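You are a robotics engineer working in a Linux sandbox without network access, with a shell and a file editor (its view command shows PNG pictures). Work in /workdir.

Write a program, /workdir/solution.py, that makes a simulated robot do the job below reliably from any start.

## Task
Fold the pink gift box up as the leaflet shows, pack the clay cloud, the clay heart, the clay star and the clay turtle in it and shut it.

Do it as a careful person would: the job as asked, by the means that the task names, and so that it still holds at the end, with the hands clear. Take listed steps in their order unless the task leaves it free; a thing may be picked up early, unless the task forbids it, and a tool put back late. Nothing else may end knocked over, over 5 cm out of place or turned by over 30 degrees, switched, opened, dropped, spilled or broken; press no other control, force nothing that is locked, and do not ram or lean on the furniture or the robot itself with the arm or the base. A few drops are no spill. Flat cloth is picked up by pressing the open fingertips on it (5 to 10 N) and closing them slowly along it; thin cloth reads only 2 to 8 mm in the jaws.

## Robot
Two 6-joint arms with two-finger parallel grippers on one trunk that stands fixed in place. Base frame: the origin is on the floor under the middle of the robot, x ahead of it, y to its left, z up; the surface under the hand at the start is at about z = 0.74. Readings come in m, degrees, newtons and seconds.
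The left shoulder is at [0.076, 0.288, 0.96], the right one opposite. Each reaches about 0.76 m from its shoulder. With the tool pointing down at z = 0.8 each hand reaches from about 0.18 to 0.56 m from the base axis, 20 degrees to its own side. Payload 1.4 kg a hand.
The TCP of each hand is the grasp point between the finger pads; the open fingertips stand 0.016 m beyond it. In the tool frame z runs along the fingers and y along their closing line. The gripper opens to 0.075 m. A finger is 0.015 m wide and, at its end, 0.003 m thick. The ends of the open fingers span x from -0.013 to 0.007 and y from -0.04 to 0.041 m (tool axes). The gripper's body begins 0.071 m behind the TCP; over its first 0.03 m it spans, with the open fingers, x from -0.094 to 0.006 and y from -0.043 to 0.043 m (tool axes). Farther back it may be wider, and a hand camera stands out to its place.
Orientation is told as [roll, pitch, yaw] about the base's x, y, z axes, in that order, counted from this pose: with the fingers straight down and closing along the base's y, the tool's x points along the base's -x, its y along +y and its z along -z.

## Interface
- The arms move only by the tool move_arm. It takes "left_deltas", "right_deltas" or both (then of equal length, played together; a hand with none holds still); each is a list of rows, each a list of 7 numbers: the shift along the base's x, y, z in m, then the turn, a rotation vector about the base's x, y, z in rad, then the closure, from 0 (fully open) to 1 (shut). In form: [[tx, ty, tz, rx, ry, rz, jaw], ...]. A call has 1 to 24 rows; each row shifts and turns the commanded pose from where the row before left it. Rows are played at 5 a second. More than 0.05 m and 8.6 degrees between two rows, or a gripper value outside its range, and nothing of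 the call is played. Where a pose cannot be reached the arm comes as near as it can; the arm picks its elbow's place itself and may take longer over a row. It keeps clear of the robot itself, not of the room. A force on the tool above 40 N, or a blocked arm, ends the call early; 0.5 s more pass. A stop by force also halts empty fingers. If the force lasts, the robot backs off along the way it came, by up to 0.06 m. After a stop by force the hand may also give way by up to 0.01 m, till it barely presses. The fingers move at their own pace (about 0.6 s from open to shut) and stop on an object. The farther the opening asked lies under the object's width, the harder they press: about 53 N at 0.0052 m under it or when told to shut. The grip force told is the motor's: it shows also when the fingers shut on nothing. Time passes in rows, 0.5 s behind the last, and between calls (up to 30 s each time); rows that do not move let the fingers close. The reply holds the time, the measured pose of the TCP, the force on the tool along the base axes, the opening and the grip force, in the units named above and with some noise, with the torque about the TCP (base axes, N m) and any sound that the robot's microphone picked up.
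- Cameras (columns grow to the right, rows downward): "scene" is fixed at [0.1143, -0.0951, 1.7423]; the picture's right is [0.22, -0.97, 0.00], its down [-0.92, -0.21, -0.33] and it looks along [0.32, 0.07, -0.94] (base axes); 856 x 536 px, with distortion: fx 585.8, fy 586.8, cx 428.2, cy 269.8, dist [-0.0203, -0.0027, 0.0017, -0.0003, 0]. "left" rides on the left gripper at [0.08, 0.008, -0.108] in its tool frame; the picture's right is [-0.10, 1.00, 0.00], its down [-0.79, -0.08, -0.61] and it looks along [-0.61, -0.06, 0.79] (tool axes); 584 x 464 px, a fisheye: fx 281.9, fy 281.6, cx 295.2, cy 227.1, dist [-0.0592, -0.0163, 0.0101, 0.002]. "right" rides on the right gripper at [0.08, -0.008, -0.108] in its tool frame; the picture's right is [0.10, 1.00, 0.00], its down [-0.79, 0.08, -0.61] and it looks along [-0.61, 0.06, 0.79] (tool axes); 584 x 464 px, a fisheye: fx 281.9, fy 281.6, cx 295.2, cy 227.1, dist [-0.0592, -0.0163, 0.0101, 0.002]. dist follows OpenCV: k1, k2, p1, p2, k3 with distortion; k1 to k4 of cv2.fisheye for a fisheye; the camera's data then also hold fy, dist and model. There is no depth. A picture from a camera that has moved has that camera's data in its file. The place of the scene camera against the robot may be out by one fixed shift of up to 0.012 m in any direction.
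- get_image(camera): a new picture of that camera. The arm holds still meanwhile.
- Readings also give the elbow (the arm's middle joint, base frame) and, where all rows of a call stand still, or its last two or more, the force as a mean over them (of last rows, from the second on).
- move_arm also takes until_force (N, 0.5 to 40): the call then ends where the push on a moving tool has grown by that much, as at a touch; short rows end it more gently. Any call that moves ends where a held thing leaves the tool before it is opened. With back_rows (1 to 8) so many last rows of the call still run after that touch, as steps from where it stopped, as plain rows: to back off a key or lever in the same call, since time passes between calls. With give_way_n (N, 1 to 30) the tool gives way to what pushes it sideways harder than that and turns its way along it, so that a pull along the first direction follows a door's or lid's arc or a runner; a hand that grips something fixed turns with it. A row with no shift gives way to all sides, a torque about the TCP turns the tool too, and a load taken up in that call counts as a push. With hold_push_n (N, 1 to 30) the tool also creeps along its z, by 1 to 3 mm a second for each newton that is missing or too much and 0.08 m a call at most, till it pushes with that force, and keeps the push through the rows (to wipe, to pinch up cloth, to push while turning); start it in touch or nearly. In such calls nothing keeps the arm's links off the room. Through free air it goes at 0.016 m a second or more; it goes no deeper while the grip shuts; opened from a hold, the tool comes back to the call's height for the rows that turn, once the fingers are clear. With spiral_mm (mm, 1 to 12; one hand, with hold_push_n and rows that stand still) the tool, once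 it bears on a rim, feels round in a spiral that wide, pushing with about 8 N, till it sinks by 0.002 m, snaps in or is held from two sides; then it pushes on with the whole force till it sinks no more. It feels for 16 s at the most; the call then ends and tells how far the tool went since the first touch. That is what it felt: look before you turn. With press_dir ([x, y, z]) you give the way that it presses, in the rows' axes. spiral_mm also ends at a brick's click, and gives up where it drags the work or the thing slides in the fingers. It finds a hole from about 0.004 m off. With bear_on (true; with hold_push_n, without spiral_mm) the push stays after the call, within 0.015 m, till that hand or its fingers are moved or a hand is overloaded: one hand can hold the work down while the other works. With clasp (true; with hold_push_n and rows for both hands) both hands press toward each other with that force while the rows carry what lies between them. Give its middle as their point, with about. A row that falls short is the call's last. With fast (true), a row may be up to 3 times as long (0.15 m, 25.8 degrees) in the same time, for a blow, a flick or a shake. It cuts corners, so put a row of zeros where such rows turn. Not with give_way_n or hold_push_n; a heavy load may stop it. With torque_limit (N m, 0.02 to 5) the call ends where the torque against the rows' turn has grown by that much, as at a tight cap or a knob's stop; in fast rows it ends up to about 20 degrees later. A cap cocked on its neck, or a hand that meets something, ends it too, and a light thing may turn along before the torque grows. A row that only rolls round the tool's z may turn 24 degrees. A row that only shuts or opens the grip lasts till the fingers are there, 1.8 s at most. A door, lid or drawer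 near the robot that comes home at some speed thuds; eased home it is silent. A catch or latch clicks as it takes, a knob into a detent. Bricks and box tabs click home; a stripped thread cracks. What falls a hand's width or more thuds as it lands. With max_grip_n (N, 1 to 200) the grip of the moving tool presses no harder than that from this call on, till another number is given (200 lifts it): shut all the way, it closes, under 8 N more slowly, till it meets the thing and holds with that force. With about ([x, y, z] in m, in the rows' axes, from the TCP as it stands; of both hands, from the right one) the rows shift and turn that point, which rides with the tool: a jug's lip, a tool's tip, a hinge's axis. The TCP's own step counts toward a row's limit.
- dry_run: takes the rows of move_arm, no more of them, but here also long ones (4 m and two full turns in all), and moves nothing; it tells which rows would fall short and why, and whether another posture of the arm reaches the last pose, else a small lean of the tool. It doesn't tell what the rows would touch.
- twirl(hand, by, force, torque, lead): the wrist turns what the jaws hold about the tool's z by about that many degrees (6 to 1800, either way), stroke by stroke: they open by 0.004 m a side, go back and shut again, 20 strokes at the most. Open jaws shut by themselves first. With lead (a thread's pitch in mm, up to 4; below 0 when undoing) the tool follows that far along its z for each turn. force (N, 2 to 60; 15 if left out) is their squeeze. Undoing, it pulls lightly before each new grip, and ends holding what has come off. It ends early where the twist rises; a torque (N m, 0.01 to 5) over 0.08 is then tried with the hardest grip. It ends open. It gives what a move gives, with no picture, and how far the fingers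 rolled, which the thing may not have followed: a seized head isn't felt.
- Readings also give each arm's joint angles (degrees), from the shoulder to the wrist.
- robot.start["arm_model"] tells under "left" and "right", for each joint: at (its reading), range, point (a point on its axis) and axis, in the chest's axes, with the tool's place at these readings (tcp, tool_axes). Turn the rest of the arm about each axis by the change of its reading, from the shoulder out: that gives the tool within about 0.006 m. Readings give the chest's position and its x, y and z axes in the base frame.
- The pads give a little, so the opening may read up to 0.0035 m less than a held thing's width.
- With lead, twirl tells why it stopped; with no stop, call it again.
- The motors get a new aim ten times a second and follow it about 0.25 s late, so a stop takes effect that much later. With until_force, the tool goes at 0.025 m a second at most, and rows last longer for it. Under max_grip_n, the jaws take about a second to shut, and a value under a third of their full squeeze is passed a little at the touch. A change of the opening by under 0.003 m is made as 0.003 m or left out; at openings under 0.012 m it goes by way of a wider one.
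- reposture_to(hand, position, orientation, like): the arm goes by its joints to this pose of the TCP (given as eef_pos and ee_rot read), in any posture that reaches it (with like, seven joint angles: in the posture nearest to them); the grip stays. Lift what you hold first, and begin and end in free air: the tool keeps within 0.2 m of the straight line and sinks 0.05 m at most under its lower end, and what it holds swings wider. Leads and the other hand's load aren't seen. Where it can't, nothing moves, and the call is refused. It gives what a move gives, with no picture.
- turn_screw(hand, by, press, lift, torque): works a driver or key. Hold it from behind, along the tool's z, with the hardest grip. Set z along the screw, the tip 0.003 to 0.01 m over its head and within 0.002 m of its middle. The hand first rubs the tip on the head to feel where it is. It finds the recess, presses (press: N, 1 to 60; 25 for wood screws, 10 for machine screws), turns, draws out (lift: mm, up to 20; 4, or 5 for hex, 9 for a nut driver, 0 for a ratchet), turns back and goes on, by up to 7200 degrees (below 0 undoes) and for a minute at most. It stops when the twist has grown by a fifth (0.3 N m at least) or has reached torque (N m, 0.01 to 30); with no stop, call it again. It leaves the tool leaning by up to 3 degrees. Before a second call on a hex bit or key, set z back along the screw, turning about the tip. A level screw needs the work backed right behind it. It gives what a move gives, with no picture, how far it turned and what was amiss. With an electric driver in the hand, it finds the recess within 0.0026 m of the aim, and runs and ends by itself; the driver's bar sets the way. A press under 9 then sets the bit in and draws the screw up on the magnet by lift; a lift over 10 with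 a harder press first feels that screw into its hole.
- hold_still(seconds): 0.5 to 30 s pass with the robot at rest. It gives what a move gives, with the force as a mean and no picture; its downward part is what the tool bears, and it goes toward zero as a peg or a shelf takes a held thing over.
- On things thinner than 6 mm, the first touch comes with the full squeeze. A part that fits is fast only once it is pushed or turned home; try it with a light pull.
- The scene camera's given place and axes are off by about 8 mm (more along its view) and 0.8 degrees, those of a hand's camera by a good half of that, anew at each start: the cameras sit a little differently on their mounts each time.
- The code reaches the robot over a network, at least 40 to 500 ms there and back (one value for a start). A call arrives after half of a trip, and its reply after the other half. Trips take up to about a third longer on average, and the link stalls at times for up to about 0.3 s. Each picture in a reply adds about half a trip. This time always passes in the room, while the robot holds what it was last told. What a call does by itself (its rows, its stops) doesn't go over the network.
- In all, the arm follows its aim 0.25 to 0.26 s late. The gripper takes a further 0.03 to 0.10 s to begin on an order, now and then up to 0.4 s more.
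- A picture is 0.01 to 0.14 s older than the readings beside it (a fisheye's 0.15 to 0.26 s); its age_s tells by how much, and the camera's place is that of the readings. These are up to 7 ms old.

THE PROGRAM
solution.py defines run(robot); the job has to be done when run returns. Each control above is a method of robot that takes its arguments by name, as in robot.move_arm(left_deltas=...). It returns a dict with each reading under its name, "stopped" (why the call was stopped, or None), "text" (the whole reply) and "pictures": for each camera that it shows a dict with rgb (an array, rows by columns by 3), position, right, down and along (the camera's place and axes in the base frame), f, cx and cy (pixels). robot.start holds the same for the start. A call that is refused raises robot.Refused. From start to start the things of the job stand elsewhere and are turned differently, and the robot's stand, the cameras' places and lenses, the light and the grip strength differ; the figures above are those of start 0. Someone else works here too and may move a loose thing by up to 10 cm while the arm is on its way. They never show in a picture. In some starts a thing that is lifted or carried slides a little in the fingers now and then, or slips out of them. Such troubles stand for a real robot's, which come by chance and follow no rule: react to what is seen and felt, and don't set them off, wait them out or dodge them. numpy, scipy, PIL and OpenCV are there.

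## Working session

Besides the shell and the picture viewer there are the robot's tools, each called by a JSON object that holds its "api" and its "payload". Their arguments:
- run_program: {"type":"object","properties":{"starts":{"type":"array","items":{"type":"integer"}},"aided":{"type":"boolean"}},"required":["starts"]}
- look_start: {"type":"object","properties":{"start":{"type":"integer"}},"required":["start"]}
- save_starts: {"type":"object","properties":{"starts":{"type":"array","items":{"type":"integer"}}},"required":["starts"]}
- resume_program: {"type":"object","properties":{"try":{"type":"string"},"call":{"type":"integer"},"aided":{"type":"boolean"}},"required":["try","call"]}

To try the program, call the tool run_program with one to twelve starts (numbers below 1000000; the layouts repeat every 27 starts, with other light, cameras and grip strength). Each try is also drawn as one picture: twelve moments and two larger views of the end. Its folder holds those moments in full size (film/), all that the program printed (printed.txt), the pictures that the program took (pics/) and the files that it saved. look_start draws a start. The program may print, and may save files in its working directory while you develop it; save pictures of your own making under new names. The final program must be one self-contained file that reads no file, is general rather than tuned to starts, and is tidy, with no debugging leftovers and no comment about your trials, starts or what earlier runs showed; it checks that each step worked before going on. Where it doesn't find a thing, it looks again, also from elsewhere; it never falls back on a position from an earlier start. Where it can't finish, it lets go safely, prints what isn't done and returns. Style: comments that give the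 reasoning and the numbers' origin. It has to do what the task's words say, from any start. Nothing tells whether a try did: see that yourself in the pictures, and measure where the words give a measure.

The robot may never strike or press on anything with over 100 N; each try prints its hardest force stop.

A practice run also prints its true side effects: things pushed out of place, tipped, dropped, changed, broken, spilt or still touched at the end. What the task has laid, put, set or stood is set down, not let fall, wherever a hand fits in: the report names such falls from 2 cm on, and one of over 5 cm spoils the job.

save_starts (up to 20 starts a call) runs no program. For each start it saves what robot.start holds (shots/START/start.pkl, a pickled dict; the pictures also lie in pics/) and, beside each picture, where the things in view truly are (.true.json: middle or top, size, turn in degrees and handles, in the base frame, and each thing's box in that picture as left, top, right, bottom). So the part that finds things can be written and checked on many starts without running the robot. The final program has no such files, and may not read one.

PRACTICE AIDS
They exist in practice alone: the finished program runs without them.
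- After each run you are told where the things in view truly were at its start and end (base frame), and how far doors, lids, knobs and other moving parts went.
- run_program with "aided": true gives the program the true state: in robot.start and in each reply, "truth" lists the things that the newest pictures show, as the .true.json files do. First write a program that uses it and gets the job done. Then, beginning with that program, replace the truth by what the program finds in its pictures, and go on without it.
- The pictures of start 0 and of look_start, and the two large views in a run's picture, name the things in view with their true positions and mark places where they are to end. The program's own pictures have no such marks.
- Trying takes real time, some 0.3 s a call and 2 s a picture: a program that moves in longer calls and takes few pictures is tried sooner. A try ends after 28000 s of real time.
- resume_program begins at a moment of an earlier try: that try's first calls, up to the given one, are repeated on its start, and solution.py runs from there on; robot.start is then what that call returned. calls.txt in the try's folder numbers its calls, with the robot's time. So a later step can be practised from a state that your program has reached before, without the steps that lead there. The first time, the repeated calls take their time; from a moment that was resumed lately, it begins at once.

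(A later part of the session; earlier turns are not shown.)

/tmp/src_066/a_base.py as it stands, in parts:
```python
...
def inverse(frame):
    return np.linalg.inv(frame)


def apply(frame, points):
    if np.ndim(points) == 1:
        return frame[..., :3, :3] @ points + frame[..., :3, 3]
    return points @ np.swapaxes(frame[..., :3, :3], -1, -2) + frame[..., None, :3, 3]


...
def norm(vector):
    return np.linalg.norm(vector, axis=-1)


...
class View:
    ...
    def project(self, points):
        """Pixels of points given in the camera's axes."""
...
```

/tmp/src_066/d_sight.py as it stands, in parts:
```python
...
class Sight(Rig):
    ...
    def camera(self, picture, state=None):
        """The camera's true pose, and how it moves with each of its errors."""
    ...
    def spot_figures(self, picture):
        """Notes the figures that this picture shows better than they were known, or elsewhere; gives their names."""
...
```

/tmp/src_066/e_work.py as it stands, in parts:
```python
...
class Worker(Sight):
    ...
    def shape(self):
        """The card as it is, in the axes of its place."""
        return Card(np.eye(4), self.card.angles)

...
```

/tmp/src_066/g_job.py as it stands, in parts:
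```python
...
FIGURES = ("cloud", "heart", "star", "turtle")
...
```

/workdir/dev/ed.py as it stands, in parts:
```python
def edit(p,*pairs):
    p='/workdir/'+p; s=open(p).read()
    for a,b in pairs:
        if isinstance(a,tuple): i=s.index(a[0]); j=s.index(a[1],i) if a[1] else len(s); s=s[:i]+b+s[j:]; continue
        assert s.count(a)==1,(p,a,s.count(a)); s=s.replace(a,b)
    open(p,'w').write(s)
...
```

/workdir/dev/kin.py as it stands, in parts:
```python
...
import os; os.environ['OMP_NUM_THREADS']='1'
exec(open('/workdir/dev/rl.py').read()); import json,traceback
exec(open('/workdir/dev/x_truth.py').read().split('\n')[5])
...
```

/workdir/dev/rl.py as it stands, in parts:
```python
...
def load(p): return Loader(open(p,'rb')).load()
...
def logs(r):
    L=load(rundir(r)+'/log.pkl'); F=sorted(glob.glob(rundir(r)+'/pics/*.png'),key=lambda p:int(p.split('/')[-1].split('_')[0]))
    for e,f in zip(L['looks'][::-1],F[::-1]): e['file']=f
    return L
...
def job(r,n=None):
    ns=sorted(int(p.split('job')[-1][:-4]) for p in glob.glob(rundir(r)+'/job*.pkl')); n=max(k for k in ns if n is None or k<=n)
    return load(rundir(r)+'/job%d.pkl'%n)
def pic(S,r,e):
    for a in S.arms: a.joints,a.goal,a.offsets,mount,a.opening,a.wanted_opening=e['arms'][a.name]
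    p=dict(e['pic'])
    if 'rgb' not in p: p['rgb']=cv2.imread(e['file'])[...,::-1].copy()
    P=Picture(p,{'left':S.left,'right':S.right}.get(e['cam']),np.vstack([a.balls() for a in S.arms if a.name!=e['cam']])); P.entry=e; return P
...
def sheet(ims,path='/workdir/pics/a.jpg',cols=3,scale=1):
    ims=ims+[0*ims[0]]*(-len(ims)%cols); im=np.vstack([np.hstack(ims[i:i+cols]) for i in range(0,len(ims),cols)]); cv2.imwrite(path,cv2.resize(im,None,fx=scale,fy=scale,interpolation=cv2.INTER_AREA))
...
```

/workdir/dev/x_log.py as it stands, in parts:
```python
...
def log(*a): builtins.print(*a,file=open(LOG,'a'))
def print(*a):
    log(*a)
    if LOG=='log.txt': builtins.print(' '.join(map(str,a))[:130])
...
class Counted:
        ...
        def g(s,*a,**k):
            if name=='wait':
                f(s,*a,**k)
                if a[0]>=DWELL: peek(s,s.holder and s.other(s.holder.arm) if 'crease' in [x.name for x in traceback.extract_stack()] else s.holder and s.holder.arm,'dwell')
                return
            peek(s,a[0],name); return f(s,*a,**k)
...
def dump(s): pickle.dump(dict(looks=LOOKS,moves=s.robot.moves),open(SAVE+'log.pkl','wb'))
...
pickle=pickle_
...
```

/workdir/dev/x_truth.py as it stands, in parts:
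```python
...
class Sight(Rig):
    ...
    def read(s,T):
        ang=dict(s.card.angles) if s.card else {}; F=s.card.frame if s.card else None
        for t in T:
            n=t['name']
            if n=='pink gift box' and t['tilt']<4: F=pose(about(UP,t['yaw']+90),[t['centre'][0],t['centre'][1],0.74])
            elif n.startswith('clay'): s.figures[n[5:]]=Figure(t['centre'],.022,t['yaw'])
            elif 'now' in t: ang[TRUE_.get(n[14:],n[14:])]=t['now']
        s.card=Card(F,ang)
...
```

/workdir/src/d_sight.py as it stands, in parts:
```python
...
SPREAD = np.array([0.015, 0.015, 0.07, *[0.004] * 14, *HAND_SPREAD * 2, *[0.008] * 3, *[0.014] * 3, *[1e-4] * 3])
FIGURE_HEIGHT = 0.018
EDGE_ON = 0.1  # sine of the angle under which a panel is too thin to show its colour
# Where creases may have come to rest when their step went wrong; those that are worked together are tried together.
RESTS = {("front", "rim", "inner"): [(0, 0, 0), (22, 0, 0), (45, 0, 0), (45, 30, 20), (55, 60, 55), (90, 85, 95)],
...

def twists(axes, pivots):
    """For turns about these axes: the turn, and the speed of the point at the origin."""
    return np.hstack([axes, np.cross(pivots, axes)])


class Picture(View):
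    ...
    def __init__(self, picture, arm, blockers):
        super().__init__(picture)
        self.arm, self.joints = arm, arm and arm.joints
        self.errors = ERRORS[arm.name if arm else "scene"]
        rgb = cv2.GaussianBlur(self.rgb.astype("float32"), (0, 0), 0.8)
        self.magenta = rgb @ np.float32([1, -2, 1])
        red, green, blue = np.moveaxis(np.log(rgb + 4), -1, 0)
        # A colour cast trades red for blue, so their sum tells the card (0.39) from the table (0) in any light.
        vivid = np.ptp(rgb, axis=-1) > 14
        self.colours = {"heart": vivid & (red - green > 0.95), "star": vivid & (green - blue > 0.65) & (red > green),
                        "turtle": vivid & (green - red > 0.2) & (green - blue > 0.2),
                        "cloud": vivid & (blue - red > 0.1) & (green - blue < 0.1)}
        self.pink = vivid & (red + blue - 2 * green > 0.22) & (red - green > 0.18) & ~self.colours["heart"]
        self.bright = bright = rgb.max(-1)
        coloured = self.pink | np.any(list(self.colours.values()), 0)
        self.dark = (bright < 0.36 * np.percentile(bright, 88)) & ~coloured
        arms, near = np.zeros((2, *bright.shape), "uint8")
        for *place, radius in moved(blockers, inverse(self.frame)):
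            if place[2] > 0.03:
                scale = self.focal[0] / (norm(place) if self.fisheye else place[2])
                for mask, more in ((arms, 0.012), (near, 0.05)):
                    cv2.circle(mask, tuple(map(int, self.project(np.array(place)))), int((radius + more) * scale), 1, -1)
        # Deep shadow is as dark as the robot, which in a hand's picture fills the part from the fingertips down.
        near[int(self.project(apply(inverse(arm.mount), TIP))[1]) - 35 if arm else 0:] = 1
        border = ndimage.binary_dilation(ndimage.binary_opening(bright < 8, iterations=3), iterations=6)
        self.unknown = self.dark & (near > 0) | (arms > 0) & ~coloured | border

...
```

```bash
cd /workdir && sed -n 188,230p runs/066_start28/log.txt | cut -c1-200; cat > dev/v7.py <<'E'
import sys; exec(open('/workdir/dev/rl.py').read())
ims=[]
for a in sys.argv[1:]:
    r,n=a.split(':'); L=logs(r)
    for e in L['looks']:
        if e['n']==int(n):
            im=cv2.resize(cv2.imread(e['file']),(584,464)); cv2.putText(im,a,(4,18),0,.6,(0,255,255),2); ims.append(im)
sheet(ims,cols=min(3,len(ims)))
E
ls runs/066_start28/pics | tail -40 | tr '\n' ' '; python dev/v7.py 066_start34:58 066_start34:66
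```

```text
STEP 610 t=1367 packing the cloud
   plan  left [  0.39  -0.06 -87.51] score 0.84 None 0.2s
   look 618 l ok 51/9 [2 4 1] 
Trouble in packing the cloud: the cloud is not where it was seen
   at 618 [('<lambda>', 2384), ('pack', 2299), ('carry', 2223), ('look_at', 2174)]
   look 625 s ok 180/0 [4 4 1] 
   look 633 rls ok 504/16 [4 4 1] 
  state [  0.397  -0.055 -87.158] front=90 rim=90 inner=90 back=24 lid=14 flap=77 ls=90 lfe=90 lbe=88 lw=92 rs=90 rfe=90 rbe=86 rw=92
  figs heart [339 414][-9 10] star [418 404][-5  1] turtle [268 359][-3  4] cloud [360 289][-5  3]
STEP 633 t=1412 packing the cloud
   plan  left [  0.4   -0.06 -87.16] score 0.88 None 0.1s
   look 636 l ok 14/0 [4 4 1] 
Trouble in packing the cloud: the cloud is not where it was seen
   at 636 [('<lambda>', 2384), ('pack', 2299), ('carry', 2223), ('look_at', 2174)]
   look 643 s ok 171/0 [4 4 1] 
   look 651 rls ok 490/11 [4 4 1] 
  state [  0.397  -0.055 -87.095] front=90 rim=90 inner=90 back=23 lid=14 flap=77 ls=90 lfe=90 lbe=88 lw=92 rs=90 rfe=90 rbe=86 rw=91
  figs heart [339 413][-9  9] star [418 403][-5  0] turtle [268 359][-3  4] cloud [360 288][-5  2]
STEP 651 t=1450 packing the cloud
   plan  left [  0.36  -0.07 -57.1 ] score 0.76 None 0.2s
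   look 654 l ok 122/13 [4 5 1] 
   peek 656 clamp [4 5 1] tilt 0 flap=74 front=90 inner=93 lbe=88 ls=91 rbe=88 rfe=90 rs=91 rw=93 rim=86
   look 664 l ok 0/0 [ 4 -1  1] 
Trouble in packing the cloud: the cloud is not where it was seen
   at 664 [('<lambda>', 2384), ('pack', 2299), ('carry', 2223), ('look_at', 2174)]
   look 671 s ok 206/1 [5 2 1] 
   look 679 rls ok 563/12 [5 2 1] 
  state [  0.358  -0.072 -57.341] front=90 rim=90 inner=90 back=24 lid=13 flap=75 ls=90 lfe=90 lbe=88 lw=92 rs=90 rfe=90 rbe=86 rw=92
  figs heart [340 412][-8  8] star [418 403][-5  0] turtle [268 359][-3  4] cloud [360 289][-5  3]
STEP 679 t=1504 packing the cloud
   plan  left [  0.36  -0.07 -57.34] score 0.78 None 0.2s
   look 682 l ok 15/0 [5 2 1] 
Trouble in packing the cloud: the cloud is not where it was seen
   at 682 [('<lambda>', 2384), ('pack', 2299), ('carry', 2223), ('look_at', 2174)]
   look 689 s ok 207/0 [5 2 1] 
   look 697 rls ok 560/10 [5 2 1] 
  state [  0.358  -0.072 -57.37 ] front=90 rim=90 inner=90 back=24 lid=13 flap=75 ls=90 lfe=90 lbe=88 lw=92 rs=90 rfe=90 rbe=86 rw=92
  figs heart [339 414][-9 10] star [418 403][-5  0] turtle [268 359][-3  4] cloud [360 289][-5  3]
STEP 697 t=1542 packing the cloud
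   plan  left [  0.38  -0.07 -57.37] score 0.55 None 0.2s
   look 700 l ok 119/8 [5 2 1] 
   peek 702 clamp [5 2 1] tilt 0 back=25 flap=74 front=90 inner=93 lbe=88 ls=91 rbe=88 rs=91 rw=93 rim=86
   look 710 l ok 166/0 [3 3 2] rim=85+5
752_left.json 752_left.png 756_right.json 756_right.png 760_left.json 760_left.png 762_left.json 762_left.png 770_left.json 770_left.png 777_scene.json 777_scene.png 780_left.json 780_left.png 784_right.json 784_right.png 788_left.json 788_left.png 791_left.json 791_left.png 799_left.json 799_left.png 806_scene.json 806_scene.png 809_left.json 809_left.png 813_right.json 813_right.png 817_left.json 817_left.png 819_left.json 819_left.png 827_left.json 827_left.png 834_scene.json 834_scene.png 837_left.json 837_left.png 841_right.json 841_right.png 
```

View /workdir/pics/a.jpg

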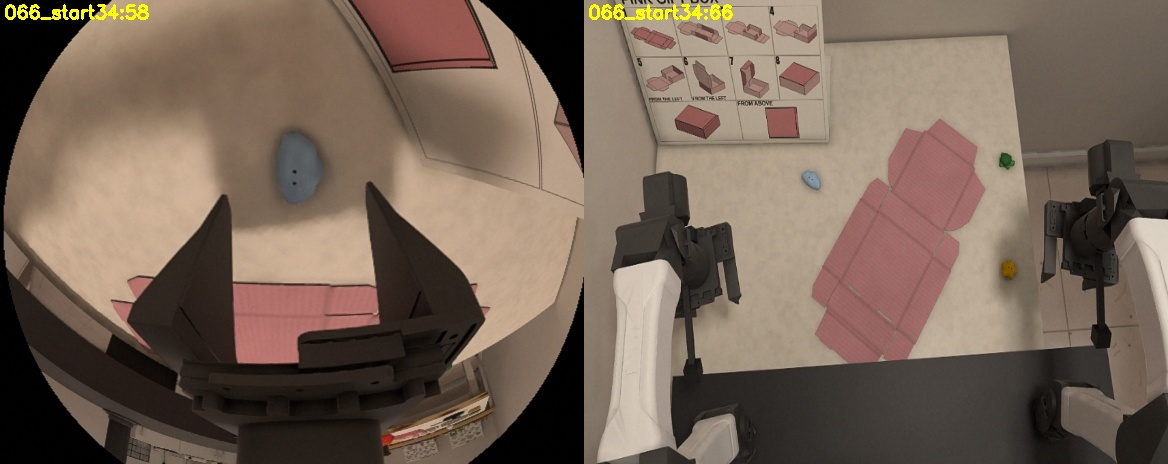

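```bash
cd /workdir && cat dev/x_log.py | head -120; ls runs | awk -F_ '{print $1}' | sort | uniq -c | awk '$1>3' | tr '\n' ' '; du -sh runs; df -h /workdir | tail -1
```

```text
# ---- development logging ----
import pickle, builtins, os, traceback, time
np.set_printoptions(suppress=True,linewidth=200,precision=3)
GUARD=globals().get('GUARD',True); LOG=globals().get('LOG','log.txt'); STOP=globals().get('STOP',None); RESUME=globals().get('RESUME',None); SAVE=globals().get('SAVE','')
def log(*a): builtins.print(*a,file=open(LOG,'a'))
def print(*a):
    log(*a)
    if LOG=='log.txt': builtins.print(' '.join(map(str,a))[:130])
TRUE_={'front wall':'front','wall top':'rim','inner wall':'inner','back wall':'back','lid flap':'flap','left lid wing':'left wing','right lid wing':'right wing'}
def short(k): return ''.join(w[0] for w in k.split()) if ' ' in k else k
def parse(T):
    out={'angles':{},'figs':{}}
    for t in T or ():
        n=t['name']
        if n=='pink gift box': out['place']=np.array([*t['centre'][:2],(t['yaw']+270)%360-180]); out['tilt']=t['tilt']
        elif n.startswith('clay'): out['figs'][n[5:]]=np.array(t['centre']); out.setdefault('yaws',{})[n[5:]]=(t['yaw'],t.get('tilt'))
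        elif 'now' in t: out['angles'][TRUE_.get(n[14:],n[14:])]=t['now']
    return out
class Counted:
    def __init__(s,robot,n=0): s.r=robot; s.n=n; s.start=robot.start; s.Refused=robot.Refused; s.clock=0; s.truth=None; s.moves=[]; s.job=None
    def __getattr__(s,k):
        def f(**kw):
            s.n+=1; r=getattr(s.r,k)(**kw); s.clock=r.get('clock',s.clock)
            if k=='get_image': s.truth=r.get('truth'); s.pic={a:b for a,b in r['pictures'][kw['camera']].items() if a!='rgb' or SAVE}
            elif k!='dry_run':
                ex={a:b for a,b in r.items() if not a.startswith(('left_','right_','chest','left joints','right joints')) and a not in('text','clock','truth','pictures','stops so far') and not a.startswith(('stopped in','head pan','hardest press')) and b}
                if ex: log('   !!',s.n,str(ex)[:300])
                fr=[f.name for f in traceback.extract_stack()[:-1] if f.name not in('play','move','work','run','<lambda>','f','<module>')][-3:]
                s.moves.append(dict(n=s.n,clock=s.clock,by=fr,r={a:b for a,b in r.items() if a.startswith(('left_','right_'))},card=s.job.card and (s.job.card.frame,s.job.card.angles),aim={a.name:(a.aim.tool,a.force,a.point,a.wanted_opening,a.offsets) for a in s.job.arms}))
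            return r
        return f
LOOKS=[]
_picture=Sight.picture
def picture(s,arm,pic=None):
    p=_picture(s,arm,pic); r=s.robot; p.truth=parse(r.truth)
    p.entry=dict(n=r.n,cam=arm.name if arm else 'scene',pic=r.pic,truth=p.truth,arms={a.name:(a.joints,a.goal,a.offsets,a.mount,a.opening,a.wanted_opening) for a in s.arms}); LOOKS.append(p.entry); return p
Sight.picture=picture
def errors(s,T):
    d=flat_place(s.card.frame)-T.get('place',flat_place(s.card.frame)); d[2]=(d[2]+180)%360-180
    return d,{k:s.card.angles[k]-v for k,v in T['angles'].items()}
_fit=Sight.fit_all; FITS=[]
def fit(s,*a): FITS.append(_fit(s,*a)); return FITS[-1]
Sight.fit_all=fit
_study=Sight.study
def study(s,ps,*a):
    p=ps[0]; p.entry['prior']=(s.state.copy(),s.covariance.copy()); p.entry['held']=bool(s.holder); p.entry['with']=[q.entry['n'] for q in ps]; FITS.clear(); ok=_study(s,ps,*a); T=dict(angles={})
    for q in ps[::-1]: T['angles'].update(q.truth['angles']); T.update({k:v for k,v in q.truth.items() if k!='angles'})
    d,da=errors(s,T); p.entry['post']=s.state.copy(); f=max(FITS,key=lambda f:f.score)
    log('   look',s.robot.n,''.join(q.entry['cam'][0] for q in ps),'BAD' if not ok else 'ok' if f.good else 'fair','%d/%d'%(f.right,f.wrong),*(['x%d'%len(FITS)] if len(FITS)>1 else []),(d*[1e3,1e3,1]).round().astype(int),*(['tilt',T['tilt']] if T.get('tilt',0)>1 else []),' '.join('%s=%.0f%+.0f'%(short(k),T['angles'][k],v) for k,v in da.items() if abs(v)>4.5))
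    return ok
Sight.study=study
_choose=Worker.choose
def choose(s,*a,**k):
    t=time.time(); p=_choose(s,*a,**k); w,h=p.way,p.helper
    log('   plan',getattr(w,'name',''),w.arm.name,flat_place(p.frame).round(2),'score %.2f'%p.score,h and (h.wall,round(h.cost,2)),'%.1fs'%(time.time()-t)); return p
Worker.choose=choose
_allows=Worker.robot_allows
def allows(s,*a):
    ok=_allows(s,*a)
    if not ok: log('   refused by dry run')
    return ok
Worker.robot_allows=allows
def peek(s,arm,tag):
    s.robot.get_image(camera=arm.name if arm else 'scene'); T=parse(s.robot.truth); LOOKS.append(dict(n=s.robot.n,cam=arm.name if arm else 'scene',pic=s.robot.pic,truth=T,arms={a.name:(a.joints,a.goal,a.offsets,a.mount,a.opening,a.wanted_opening) for a in s.arms}))
    d,da=errors(s,T); log('   peek',s.robot.n,tag,(d*[1e3,1e3,1]).round().astype(int),'tilt',T.get('tilt'),' '.join('%s=%.0f'%(short(k),v) for k,v in sorted(T['angles'].items()) if abs(v)>3))
if globals().get('PEEK'):
    def wrap(cls,name,when):
        f=getattr(cls,name)
        def g(s,*a,**k):
            if name=='wait':
                f(s,*a,**k)
                if a[0]>=DWELL: peek(s,s.holder and s.other(s.holder.arm) if 'crease' in [x.name for x in traceback.extract_stack()] else s.holder and s.holder.arm,'dwell')
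                return
            peek(s,a[0],name); return f(s,*a,**k)
        setattr(cls,name,g)
    wrap(Worker,'clamp',0); wrap(Rig,'wait',1)
if globals().get('STEERPEEK'):
    _steer=Rig.steer
    def steer(s,arm,*a,**k):
        f=_steer(s,arm,*a,**k); peek(s,arm,'steer'); return f
    Rig.steer=steer
    _loosely=Rig.loosely
    def loosely(s,arm,*a,**k):
        _loosely(s,arm,*a,**k)
        if traceback.extract_stack()[-2].name=='lock': peek(s,arm,'squeeze op %.1f g %.1f'%(arm.opening*1e3,arm.grip))
    Rig.loosely=loosely
    _off=Worker.lift_off
    def off(s,arm):
        if traceback.extract_stack()[-2].name in('lock','shut'): peek(s,arm,'off')
        _off(s,arm)
    Worker.lift_off=off
    _leave=Worker.open_and_leave
    def leave(s,arm):
        if 'front' in [x.name for x in traceback.extract_stack()]: peek(s,arm,'leave')
        _leave(s,arm)
    Worker.open_and_leave=leave
if globals().get('MOVEPEEK'):
    _move=Rig.move
    def move(s,paths,*a,**k):
        _move(s,paths,*a,**k); st=[x.name for x in traceback.extract_stack()[-3:-1]]
        if st[1] in MOVEPEEK or st[1]=='loosely' and st[0] in MOVEPEEK: peek(s,None,'move')
    Rig.move=move
_check=Packer.check_figure
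def check(s,arm,name):
    T=parse(s.robot.truth); line=traceback.extract_stack()[-2].lineno; first=getattr(s,'lastcheck',1e9)>=line; s.lastcheck=line
    if first and name in T['figs']:
        y=np.degrees(np.arctan2(*arm.tool[1::-1,1])); s.graspline='   grasp %d %s %s rel %.0f lean %.0f tilt %s at %s tipz %.1f op'%(s.robot.n,name,arm.name,(y-T['yaws'][name][0])%180,np.degrees(np.arccos(-arm.tool[2,2])),T['yaws'][name][1],(apply(inverse(arm.tool),T['figs'][name])*1e3).round(1),(apply(arm.tool,TIP)[2]-TABLE)*1e3)
    elif first: s.graspline='   grasp ?'
    log(s.graspline if first else '      then','%.1f g %.0f'%(arm.opening*1e3,arm.grip)); _check(arm,name)
Packer.check_figure=check
_rebase=Arm.rebase
def rebase(s):
    miss=gap(s.chain.forward(s.goal)[0],s.reading)
    if norm(miss*[1,1,1,.2,.2,.2])>.008: log('   rebase',JOB.robot.n,s.name,(miss[:3]*1e3).round(),np.degrees(miss[3:]).round(1))
    _rebase(s)
Arm.rebase=rebase
_withdraw=Job.withdraw; TROUBLES=[]
def withdraw(s):
      4 037       6 038       6 039      12 062      12 063      12 065      12 066 2.8G	runs
/dev/vda        252G  4.5G   77G   6% /
```

```bash
cd /workdir && cat > dev/v8.py <<'E'
# colours of the figures against the table, per run and camera
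import sys; exec(open('/workdir/dev/rl.py').read())
out=[]
for d in sorted(glob.glob('/workdir/runs/06[56]_start*')):
    r=d.split('/')[-1]
    try: L=logs(r); S=job(r,60)
    except Exception as ex: print(r,ex); continue
    mounts={a.name:a.mount for a in S.arms}
    for e in L['looks']:
        if 'file' not in e or not(e['n']<42 or 'post' in e and e['n']<130): continue
        p=pic(S,r,e)
        for a in S.arms: a.mount=mounts[a.name]
        cam=S.camera(p,e.get('post',S.state))[0]
        rgb=cv2.GaussianBlur(p.rgb.astype('float32'),(0,0),.8); lg=np.log(rgb+4)
        b=rgb.max(-1); m=(b>0.5*np.percentile(b,88))&~p.pink
        grey=np.median((lg-lg[...,1:2])[m],0)
        for name,c in e['truth']['figs'].items():
            if (c-cam[:3,3])@cam[:3,2]<0.05: continue
            u=p.project(apply(inverse(cam),c)).round().astype(int)
            if not(8<u[0]<rgb.shape[1]-8 and 8<u[1]<rgb.shape[0]-8): continue
            w=rgb[u[1]-2:u[1]+3,u[0]-2:u[0]+3].reshape(-1,3); v=np.median(w,0)
            out.append((r,e['n'],e['cam'],name,v,grey,np.linalg.norm(c-cam[:3,3])))
pickle.dump(out,open('/tmp/col.pkl','wb'))
E
time python dev/v8.py; cat > /tmp/c.py <<'E'
import pickle,numpy as np,collections
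np.set_printoptions(suppress=True,precision=2,linewidth=200)
o=pickle.load(open('/tmp/col.pkl','rb')); g=collections.defaultdict(list)
for r,n,cam,name,v,grey,d in o: g[r,cam].append((name,v,grey))
for k,x in g.items():
    G=np.array([a[2] for a in x]); s='%s %-5s grey %s sd %s'%(k[0][4:],k[1],np.median(G,0)[[0,2]],G.std(0)[[0,2]])
    for nm in ('cloud',):
        V=np.array([np.log(a[1]+4)-np.log(a[1][1]+4) for a in x if a[0]==nm and a[1].max()>45]); 
        if len(V): s+=' %s %s rel %s'%(nm,np.median(V,0)[[0,2]],(np.median(V,0)-np.median(G,0))[[0,2]])
    print(s)
E
python /tmp/c.py
```

```text
start10 scene grey [ 0.05 -0.11] sd [0. 0.] cloud [-0.18  0.1 ] rel [-0.23  0.21]
start10 left  grey [ 0.07 -0.12] sd [0. 0.] cloud [-0.15  0.09] rel [-0.23  0.21]
start10 right grey [ 0.11 -0.14] sd [0. 0.] cloud [-0.12  0.07] rel [-0.23  0.21]
start12 scene grey [ 0.09 -0.09] sd [0. 0.] cloud [-0.14  0.12] rel [-0.23  0.21]
start12 left  grey [ 0.09 -0.09] sd [0. 0.] cloud [-0.14  0.12] rel [-0.23  0.21]
start12 right grey [ 0.07 -0.06] sd [0.   0.01] cloud [-0.13  0.11] rel [-0.2   0.17]
start14 scene grey [ 0.1  -0.07] sd [0. 0.] cloud [ 0.1  -0.08] rel [-0.01 -0.01]
start14 left  grey [ 0.14 -0.13] sd [0.   0.01] cloud [ 0.13 -0.13] rel [-0.01  0.  ]
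start14 right grey [ 0.13 -0.1 ] sd [0.   0.01] cloud [ 0.11 -0.1 ] rel [-0.01 -0.  ]
start15 scene grey [ 0.12 -0.12] sd [0. 0.] cloud [-0.1   0.09] rel [-0.22  0.21]
start15 left  grey [ 0.03 -0.06] sd [0.   0.01] cloud [-0.19  0.15] rel [-0.22  0.2 ]
start15 right grey [ 0.17 -0.15] sd [0.01 0.  ] cloud [-0.05  0.05] rel [-0.22  0.2 ]
start17 scene grey [ 0.11 -0.09] sd [0. 0.] cloud [-0.1  0.1] rel [-0.21  0.19]
start17 left  grey [ 0.13 -0.11] sd [0. 0.] cloud [-0.08  0.1 ] rel [-0.21  0.2 ]
start17 right grey [ 0.07 -0.07] sd [0.   0.01] cloud [-0.14  0.13] rel [-0.21  0.19]
start18 scene grey [ 0.05 -0.06] sd [0. 0.] cloud [ 0.04 -0.07] rel [-0.01 -0.01]
start18 left  grey [ 0.05 -0.07] sd [0.   0.01] cloud [-0.16  0.13] rel [-0.21  0.2 ]
start18 right grey [ 0.06 -0.06] sd [0. 0.] cloud [-0.11  0.06] rel [-0.17  0.13]
start21 scene grey [ 0.12 -0.11] sd [0. 0.] cloud [-0.11  0.09] rel [-0.23  0.2 ]
start21 left  grey [ 0.09 -0.09] sd [0. 0.] cloud [-0.14  0.12] rel [-0.22  0.21]
start21 right grey [ 0.09 -0.11] sd [0. 0.] cloud [-0.12  0.1 ] rel [-0.22  0.2 ]
start24 scene grey [ 0.07 -0.06] sd [0. 0.] cloud [-0.15  0.14] rel [-0.22  0.2 ]
start24 left  grey [ 0.11 -0.13] sd [0. 0.] cloud [-0.11  0.07] rel [-0.22  0.2 ]
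start24 right grey [ 0.11 -0.13] sd [0.   0.01] cloud [-0.1   0.07] rel [-0.21  0.2 ]
start25 scene grey [ 0.15 -0.17] sd [0. 0.] cloud [-0.07  0.04] rel [-0.23  0.21]
start25 left  grey [ 0.09 -0.13] sd [0.   0.01] cloud [-0.13  0.08] rel [-0.22  0.21]
start25 right grey [ 0.07 -0.12] sd [0. 0.] cloud [-0.15  0.08] rel [-0.22  0.21]
start6 scene grey [ 0.11 -0.13] sd [0. 0.] cloud [ 0.   -0.01] rel [-0.11  0.12]
start6 left  grey [ 0.1  -0.15] sd [0. 0.] cloud [-0.11  0.06] rel [-0.21  0.2 ]
start6 right grey [ 0.13 -0.15] sd [0.   0.01] cloud [-0.09  0.05] rel [-0.22  0.2 ]
start7 scene grey [ 0.08 -0.07] sd [0. 0.] cloud [-0.14  0.13] rel [-0.22  0.19]
start7 left  grey [ 0.11 -0.09] sd [0.   0.01] cloud [-0.11  0.12] rel [-0.22  0.2 ]
start7 right grey [ 0.12 -0.12] sd [0.   0.01] cloud [-0.09  0.08] rel [-0.21  0.2 ]
start8 scene grey [ 0.1  -0.07] sd [0. 0.] cloud [-0.13  0.13] rel [-0.23  0.2 ]
start8 left  grey [ 0.11 -0.07] sd [0.   0.01] cloud [-0.11  0.14] rel [-0.22  0.21]
start8 right grey [ 0.08 -0.06] sd [0. 0.] cloud [-0.14  0.14] rel [-0.22  0.2 ]
start27 scene grey [ 0.11 -0.06] sd [0. 0.] cloud [-0.12  0.14] rel [-0.23  0.19]
start27 left  grey [ 0.15 -0.06] sd [0.   0.01] cloud [-0.07  0.16] rel [-0.22  0.21]
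start27 right grey [ 0.07 -0.04] sd [0.   0.01] cloud [-0.15  0.17] rel [-0.23  0.2 ]
start28 scene grey [ 0.13 -0.11] sd [0. 0.] cloud [-0.07  0.08] rel [-0.21  0.19]
start28 left  grey [ 0.17 -0.15] sd [0.   0.01] cloud [-0.03  0.04] rel [-0.21  0.19]
start28 right grey [ 0.12 -0.11] sd [0.   0.01] cloud [-0.06  0.06] rel [-0.18  0.18]
start29 scene grey [ 0.08 -0.05] sd [0. 0.] cloud [-0.14  0.13] rel [-0.22  0.18]
start29 left  grey [ 0.12 -0.09] sd [0.   0.01] cloud [-0.08  0.11] rel [-0.21  0.2 ]
start29 right grey [ 0.09 -0.07] sd [0.   0.01] cloud [-0.09  0.06] rel [-0.19  0.13]
start31 scene grey [ 0.05 -0.02] sd [0. 0.] cloud [-0.17  0.17] rel [-0.22  0.19]
start31 left  grey [ 0.07 -0.06] sd [0. 0.] cloud [-0.15  0.14] rel [-0.22  0.2 ]
start31 right grey [ 0.07 -0.05] sd [0. 0.] cloud [-0.15  0.14] rel [-0.23  0.19]
start33 scene grey [ 0.06 -0.05] sd [0. 0.] cloud [-0.16  0.15] rel [-0.22  0.2 ]
start33 left  grey [ 0.17 -0.12] sd [0. 0.] cloud [-0.05  0.08] rel [-0.22  0.2 ]
start33 right grey [ 0.12 -0.09] sd [0.   0.01] cloud [-0.1   0.11] rel [-0.23  0.2 ]
start34 scene grey [ 0.1  -0.13] sd [0. 0.] cloud [-0.11  0.07] rel [-0.21  0.2 ]
start34 left  grey [ 0.16 -0.16] sd [0. 0.] cloud [-0.05  0.04] rel [-0.2  0.2]
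start34 right grey [ 0.13 -0.14] sd [0. 0.] cloud [-0.08  0.06] rel [-0.21  0.2 ]
start37 scene grey [ 0.11 -0.07] sd [0. 0.] cloud [-0.11  0.11] rel [-0.22  0.18]
start37 left  grey [ 0.07 -0.07] sd [0.   0.01] cloud [-0.16  0.13] rel [-0.23  0.2 ]
start37 right grey [ 0.11 -0.07] sd [0.   0.01] cloud [-0.11  0.13] rel [-0.22  0.19]
start41 scene grey [ 0.15 -0.16] sd [0. 0.] cloud [ 0.14 -0.16] rel [-0.02 -0.01]
start41 left  grey [ 0.1  -0.11] sd [0.   0.01] cloud [ 0.09 -0.11] rel [-0.01  0.  ]
start41 right grey [ 0.11 -0.15] sd [0. 0.] cloud [ 0.1  -0.15] rel [-0.01 -0.  ]
start42 scene grey [ 0.05 -0.08] sd [0. 0.] cloud [-0.16  0.12] rel [-0.21  0.2 ]
start42 left  grey [ 0.07 -0.1 ] sd [0.   0.01] cloud [-0.15  0.1 ] rel [-0.21  0.2 ]
start42 right grey [ 0.07 -0.08] sd [0. 0.] cloud [-0.14  0.11] rel [-0.22  0.2 ]
start48 scene grey [ 0.14 -0.16] sd [0. 0.] cloud [-0.03  0.  ] rel [-0.18  0.16]
start48 left  grey [ 0.12 -0.13] sd [0.   0.01] cloud [-0.1   0.07] rel [-0.21  0.2 ]
start48 right grey [ 0.13 -0.15] sd [0. 0.] cloud [-0.09  0.05] rel [-0.22  0.2 ]
start51 scene grey [ 0.15 -0.17] sd [0. 0.] cloud [-0.07  0.02] rel [-0.22  0.19]
start51 left  grey [ 0.1  -0.17] sd [0. 0.] cloud [-0.11  0.04] rel [-0.22  0.21]
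start51 right grey [ 0.08 -0.13] sd [0. 0.] cloud [-0.1   0.06] rel [-0.19  0.19]
start52 scene grey [ 0.14 -0.11] sd [0. 0.] cloud [-0.08  0.09] rel [-0.22  0.2 ]
start52 left  grey [ 0.13 -0.09] sd [0. 0.] cloud [-0.08  0.12] rel [-0.22  0.2 ]
start52 right grey [ 0.12 -0.11] sd [0. 0.] cloud [-0.09  0.09] rel [-0.21  0.2 ]
real	0m59.489s
user	0m58.598s
sys	0m0.625s
```

```bash
cd /workdir && cat dev/ed.py; cat > dev/v9.py <<'E'
# figure detection against the truth on logged pictures
import sys; exec(open('/workdir/dev/rl.py').read())
import collections
tot=collections.Counter()
for d in sorted(sum((glob.glob('/workdir/runs/'+p) for p in sys.argv[1:]),[])):
    r=d.split('/')[-1]; L=logs(r); S=job(r,60); mounts={a.name:a.mount for a in S.arms}; c=collections.Counter(); bad=[]
    truth={}; state=S.state
    for e in L['looks']:
        truth.update(e['truth']['figs'])
        if 'file' not in e or not(e['n']<42 or 'post' in e): continue
        p=pic(S,r,e)
        for a in S.arms: a.mount=mounts[a.name]
        S.state=e.get('post',state); S.figures={}; S.taken=set()
        for name in S.spot_figures(p):
            far=norm((S.figures[name].place-truth.get(name,np.zeros(3)))[:2])
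            ok=far<0.03+2*S.figures[name].spread; c[name,ok]+=1
            if not ok: bad.append('%d%s:%s'%(e['n'],e['cam'][0],name))
    tot+=c; print(r,' '.join('%s %d/%d'%(n,c[n,True],c[n,False]) for n in FIGURES),*bad[:8],flush=True)
print(' '.join('%s %d/%d'%(n,tot[n,True],tot[n,False]) for n in FIGURES))
E
(time python dev/v9.py '066_start*') > /tmp/v9_old.txt 2>&1 &
sleep 3
python - <<'E'
exec(open('/workdir/dev/ed.py').read())
edit(D,('''        rgb = cv2.GaussianBlur(self.rgb.astype("float32"), (0, 0), 0.8)
''','''        rgb = balanced(cv2.GaussianBlur(self.rgb.astype("float32"), (0, 0), 0.8))
'''),
('''        # A colour cast trades red for blue, so their sum tells the card (0.39) from the table (0) in any light.
''','''        # In log colour, red + blue - 2 green is 0.39 on the card and 0 on the table; blue - red is 0.22 on the cloud.
'''),
('''"cloud": vivid & (blue - red > 0.1) & (green - blue < 0.1)}''','''"cloud": (rgb[..., 2] - rgb[..., 0] > 7) & (blue - red > 0.1) & (green - blue < 0.1)}'''),
('''def twists(axes, pivots):''','''def balanced(rgb):
    """Takes a camera's colour cast out: most of what is light and nearly grey is the table, whose hue is known."""
    light = rgb[::4, ::4].reshape(-1, 3) + 4
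    light = light[light.max(1) > 0.5 * np.percentile(light, 88)]
    hues = np.log(light / light[:, 1:2]) - TABLE_HUE
    plain = hues[(np.abs(hues) < 0.15).all(1)]
    return rgb * np.exp(-np.median(plain, 0), dtype="float32") if len(plain) > 500 else rgb


def twists(axes, pivots):'''),
('''FIGURE_HEIGHT = 0.018
''','''FIGURE_HEIGHT = 0.018
TABLE_HUE = np.array([0.1, 0, -0.1])  # log of its colours over green; the cameras' casts add up to 0.08
'''))
E
time python dev/v9.py '066_start*' > /tmp/v9_new.txt 2>&1; wait; cat /tmp/v9_old.txt /tmp/v9_new.txt
```

```text
def edit(p,*pairs):
    p='/workdir/'+p; s=open(p).read()
    for a,b in pairs:
        if isinstance(a,tuple): i=s.index(a[0]); j=s.index(a[1],i) if a[1] else len(s); s=s[:i]+b+s[j:]; continue
        assert s.count(a)==1,(p,a,s.count(a)); s=s.replace(a,b)
    open(p,'w').write(s)
A,B,C,D,E,F,G=['src/%s.py'%n for n in ('a_base','b_card','c_arm','d_sight','e_work','f_steps','g_job')]
066_start27 cloud 46/0 heart 41/0 star 47/1 turtle 42/0 826r:star
066_start28 cloud 28/0 heart 53/0 star 56/0 turtle 52/0
066_start29 cloud 45/0 heart 44/0 star 50/1 turtle 51/0 829r:star
066_start31 cloud 39/0 heart 27/0 star 51/1 turtle 34/0 676l:star
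066_start33 cloud 43/0 heart 65/0 star 63/6 turtle 57/0 778l:star 825l:star 863l:star 914l:star 964l:star 1005l:star
066_start34 cloud 23/0 heart 18/0 star 13/0 turtle 26/0
066_start37 cloud 29/0 heart 40/0 star 33/1 turtle 32/0 665r:star
066_start41 cloud 48/3 heart 39/5 star 68/5 turtle 49/4 55l:heart 139l:heart 139l:cloud 206l:turtle 251l:heart 251l:star 251l:turtle 815l:star
066_start42 cloud 42/0 heart 34/0 star 38/2 turtle 38/0 757s:star 764r:star
066_start48 cloud 24/0 heart 36/0 star 36/1 turtle 40/0 746r:star
066_start51 cloud 31/0 heart 30/0 star 35/1 turtle 46/0 808r:star
066_start52 cloud 32/0 heart 38/0 star 54/0 turtle 39/0
cloud 430/3 heart 465/5 star 544/19 turtle 506/4

real	1m38.230s
user	1m35.408s
sys	0m1.328s
066_start27 cloud 46/0 heart 41/0 star 47/1 turtle 43/0 826r:star
066_start28 cloud 52/0 heart 53/0 star 55/0 turtle 53/0
066_start29 cloud 46/0 heart 44/0 star 50/1 turtle 51/0 829r:star
066_start31 cloud 39/0 heart 27/0 star 51/1 turtle 34/0 676l:star
066_start33 cloud 55/0 heart 64/0 star 63/6 turtle 59/0 778l:star 825l:star 863l:star 914l:star 964l:star 1005l:star
066_start34 cloud 33/0 heart 18/0 star 13/0 turtle 26/0
066_start37 cloud 30/0 heart 40/0 star 33/1 turtle 30/0 665r:star
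066_start41 cloud 59/5 heart 38/5 star 67/5 turtle 50/4 55l:heart 139l:heart 139l:cloud 206l:turtle 251l:heart 251l:star 251l:turtle 815l:star
066_start42 cloud 41/0 heart 34/0 star 38/2 turtle 37/0 757s:star 764r:star
066_start48 cloud 38/0 heart 36/0 star 36/1 turtle 40/0 746r:star
066_start51 cloud 36/0 heart 30/0 star 35/1 turtle 46/0 808r:star
066_start52 cloud 42/0 heart 38/0 star 54/0 turtle 39/0
cloud 517/5 heart 463/5 star 542/19 turtle 508/4
real	1m38.191s
user	3m12.709s
sys	0m1.968s
```

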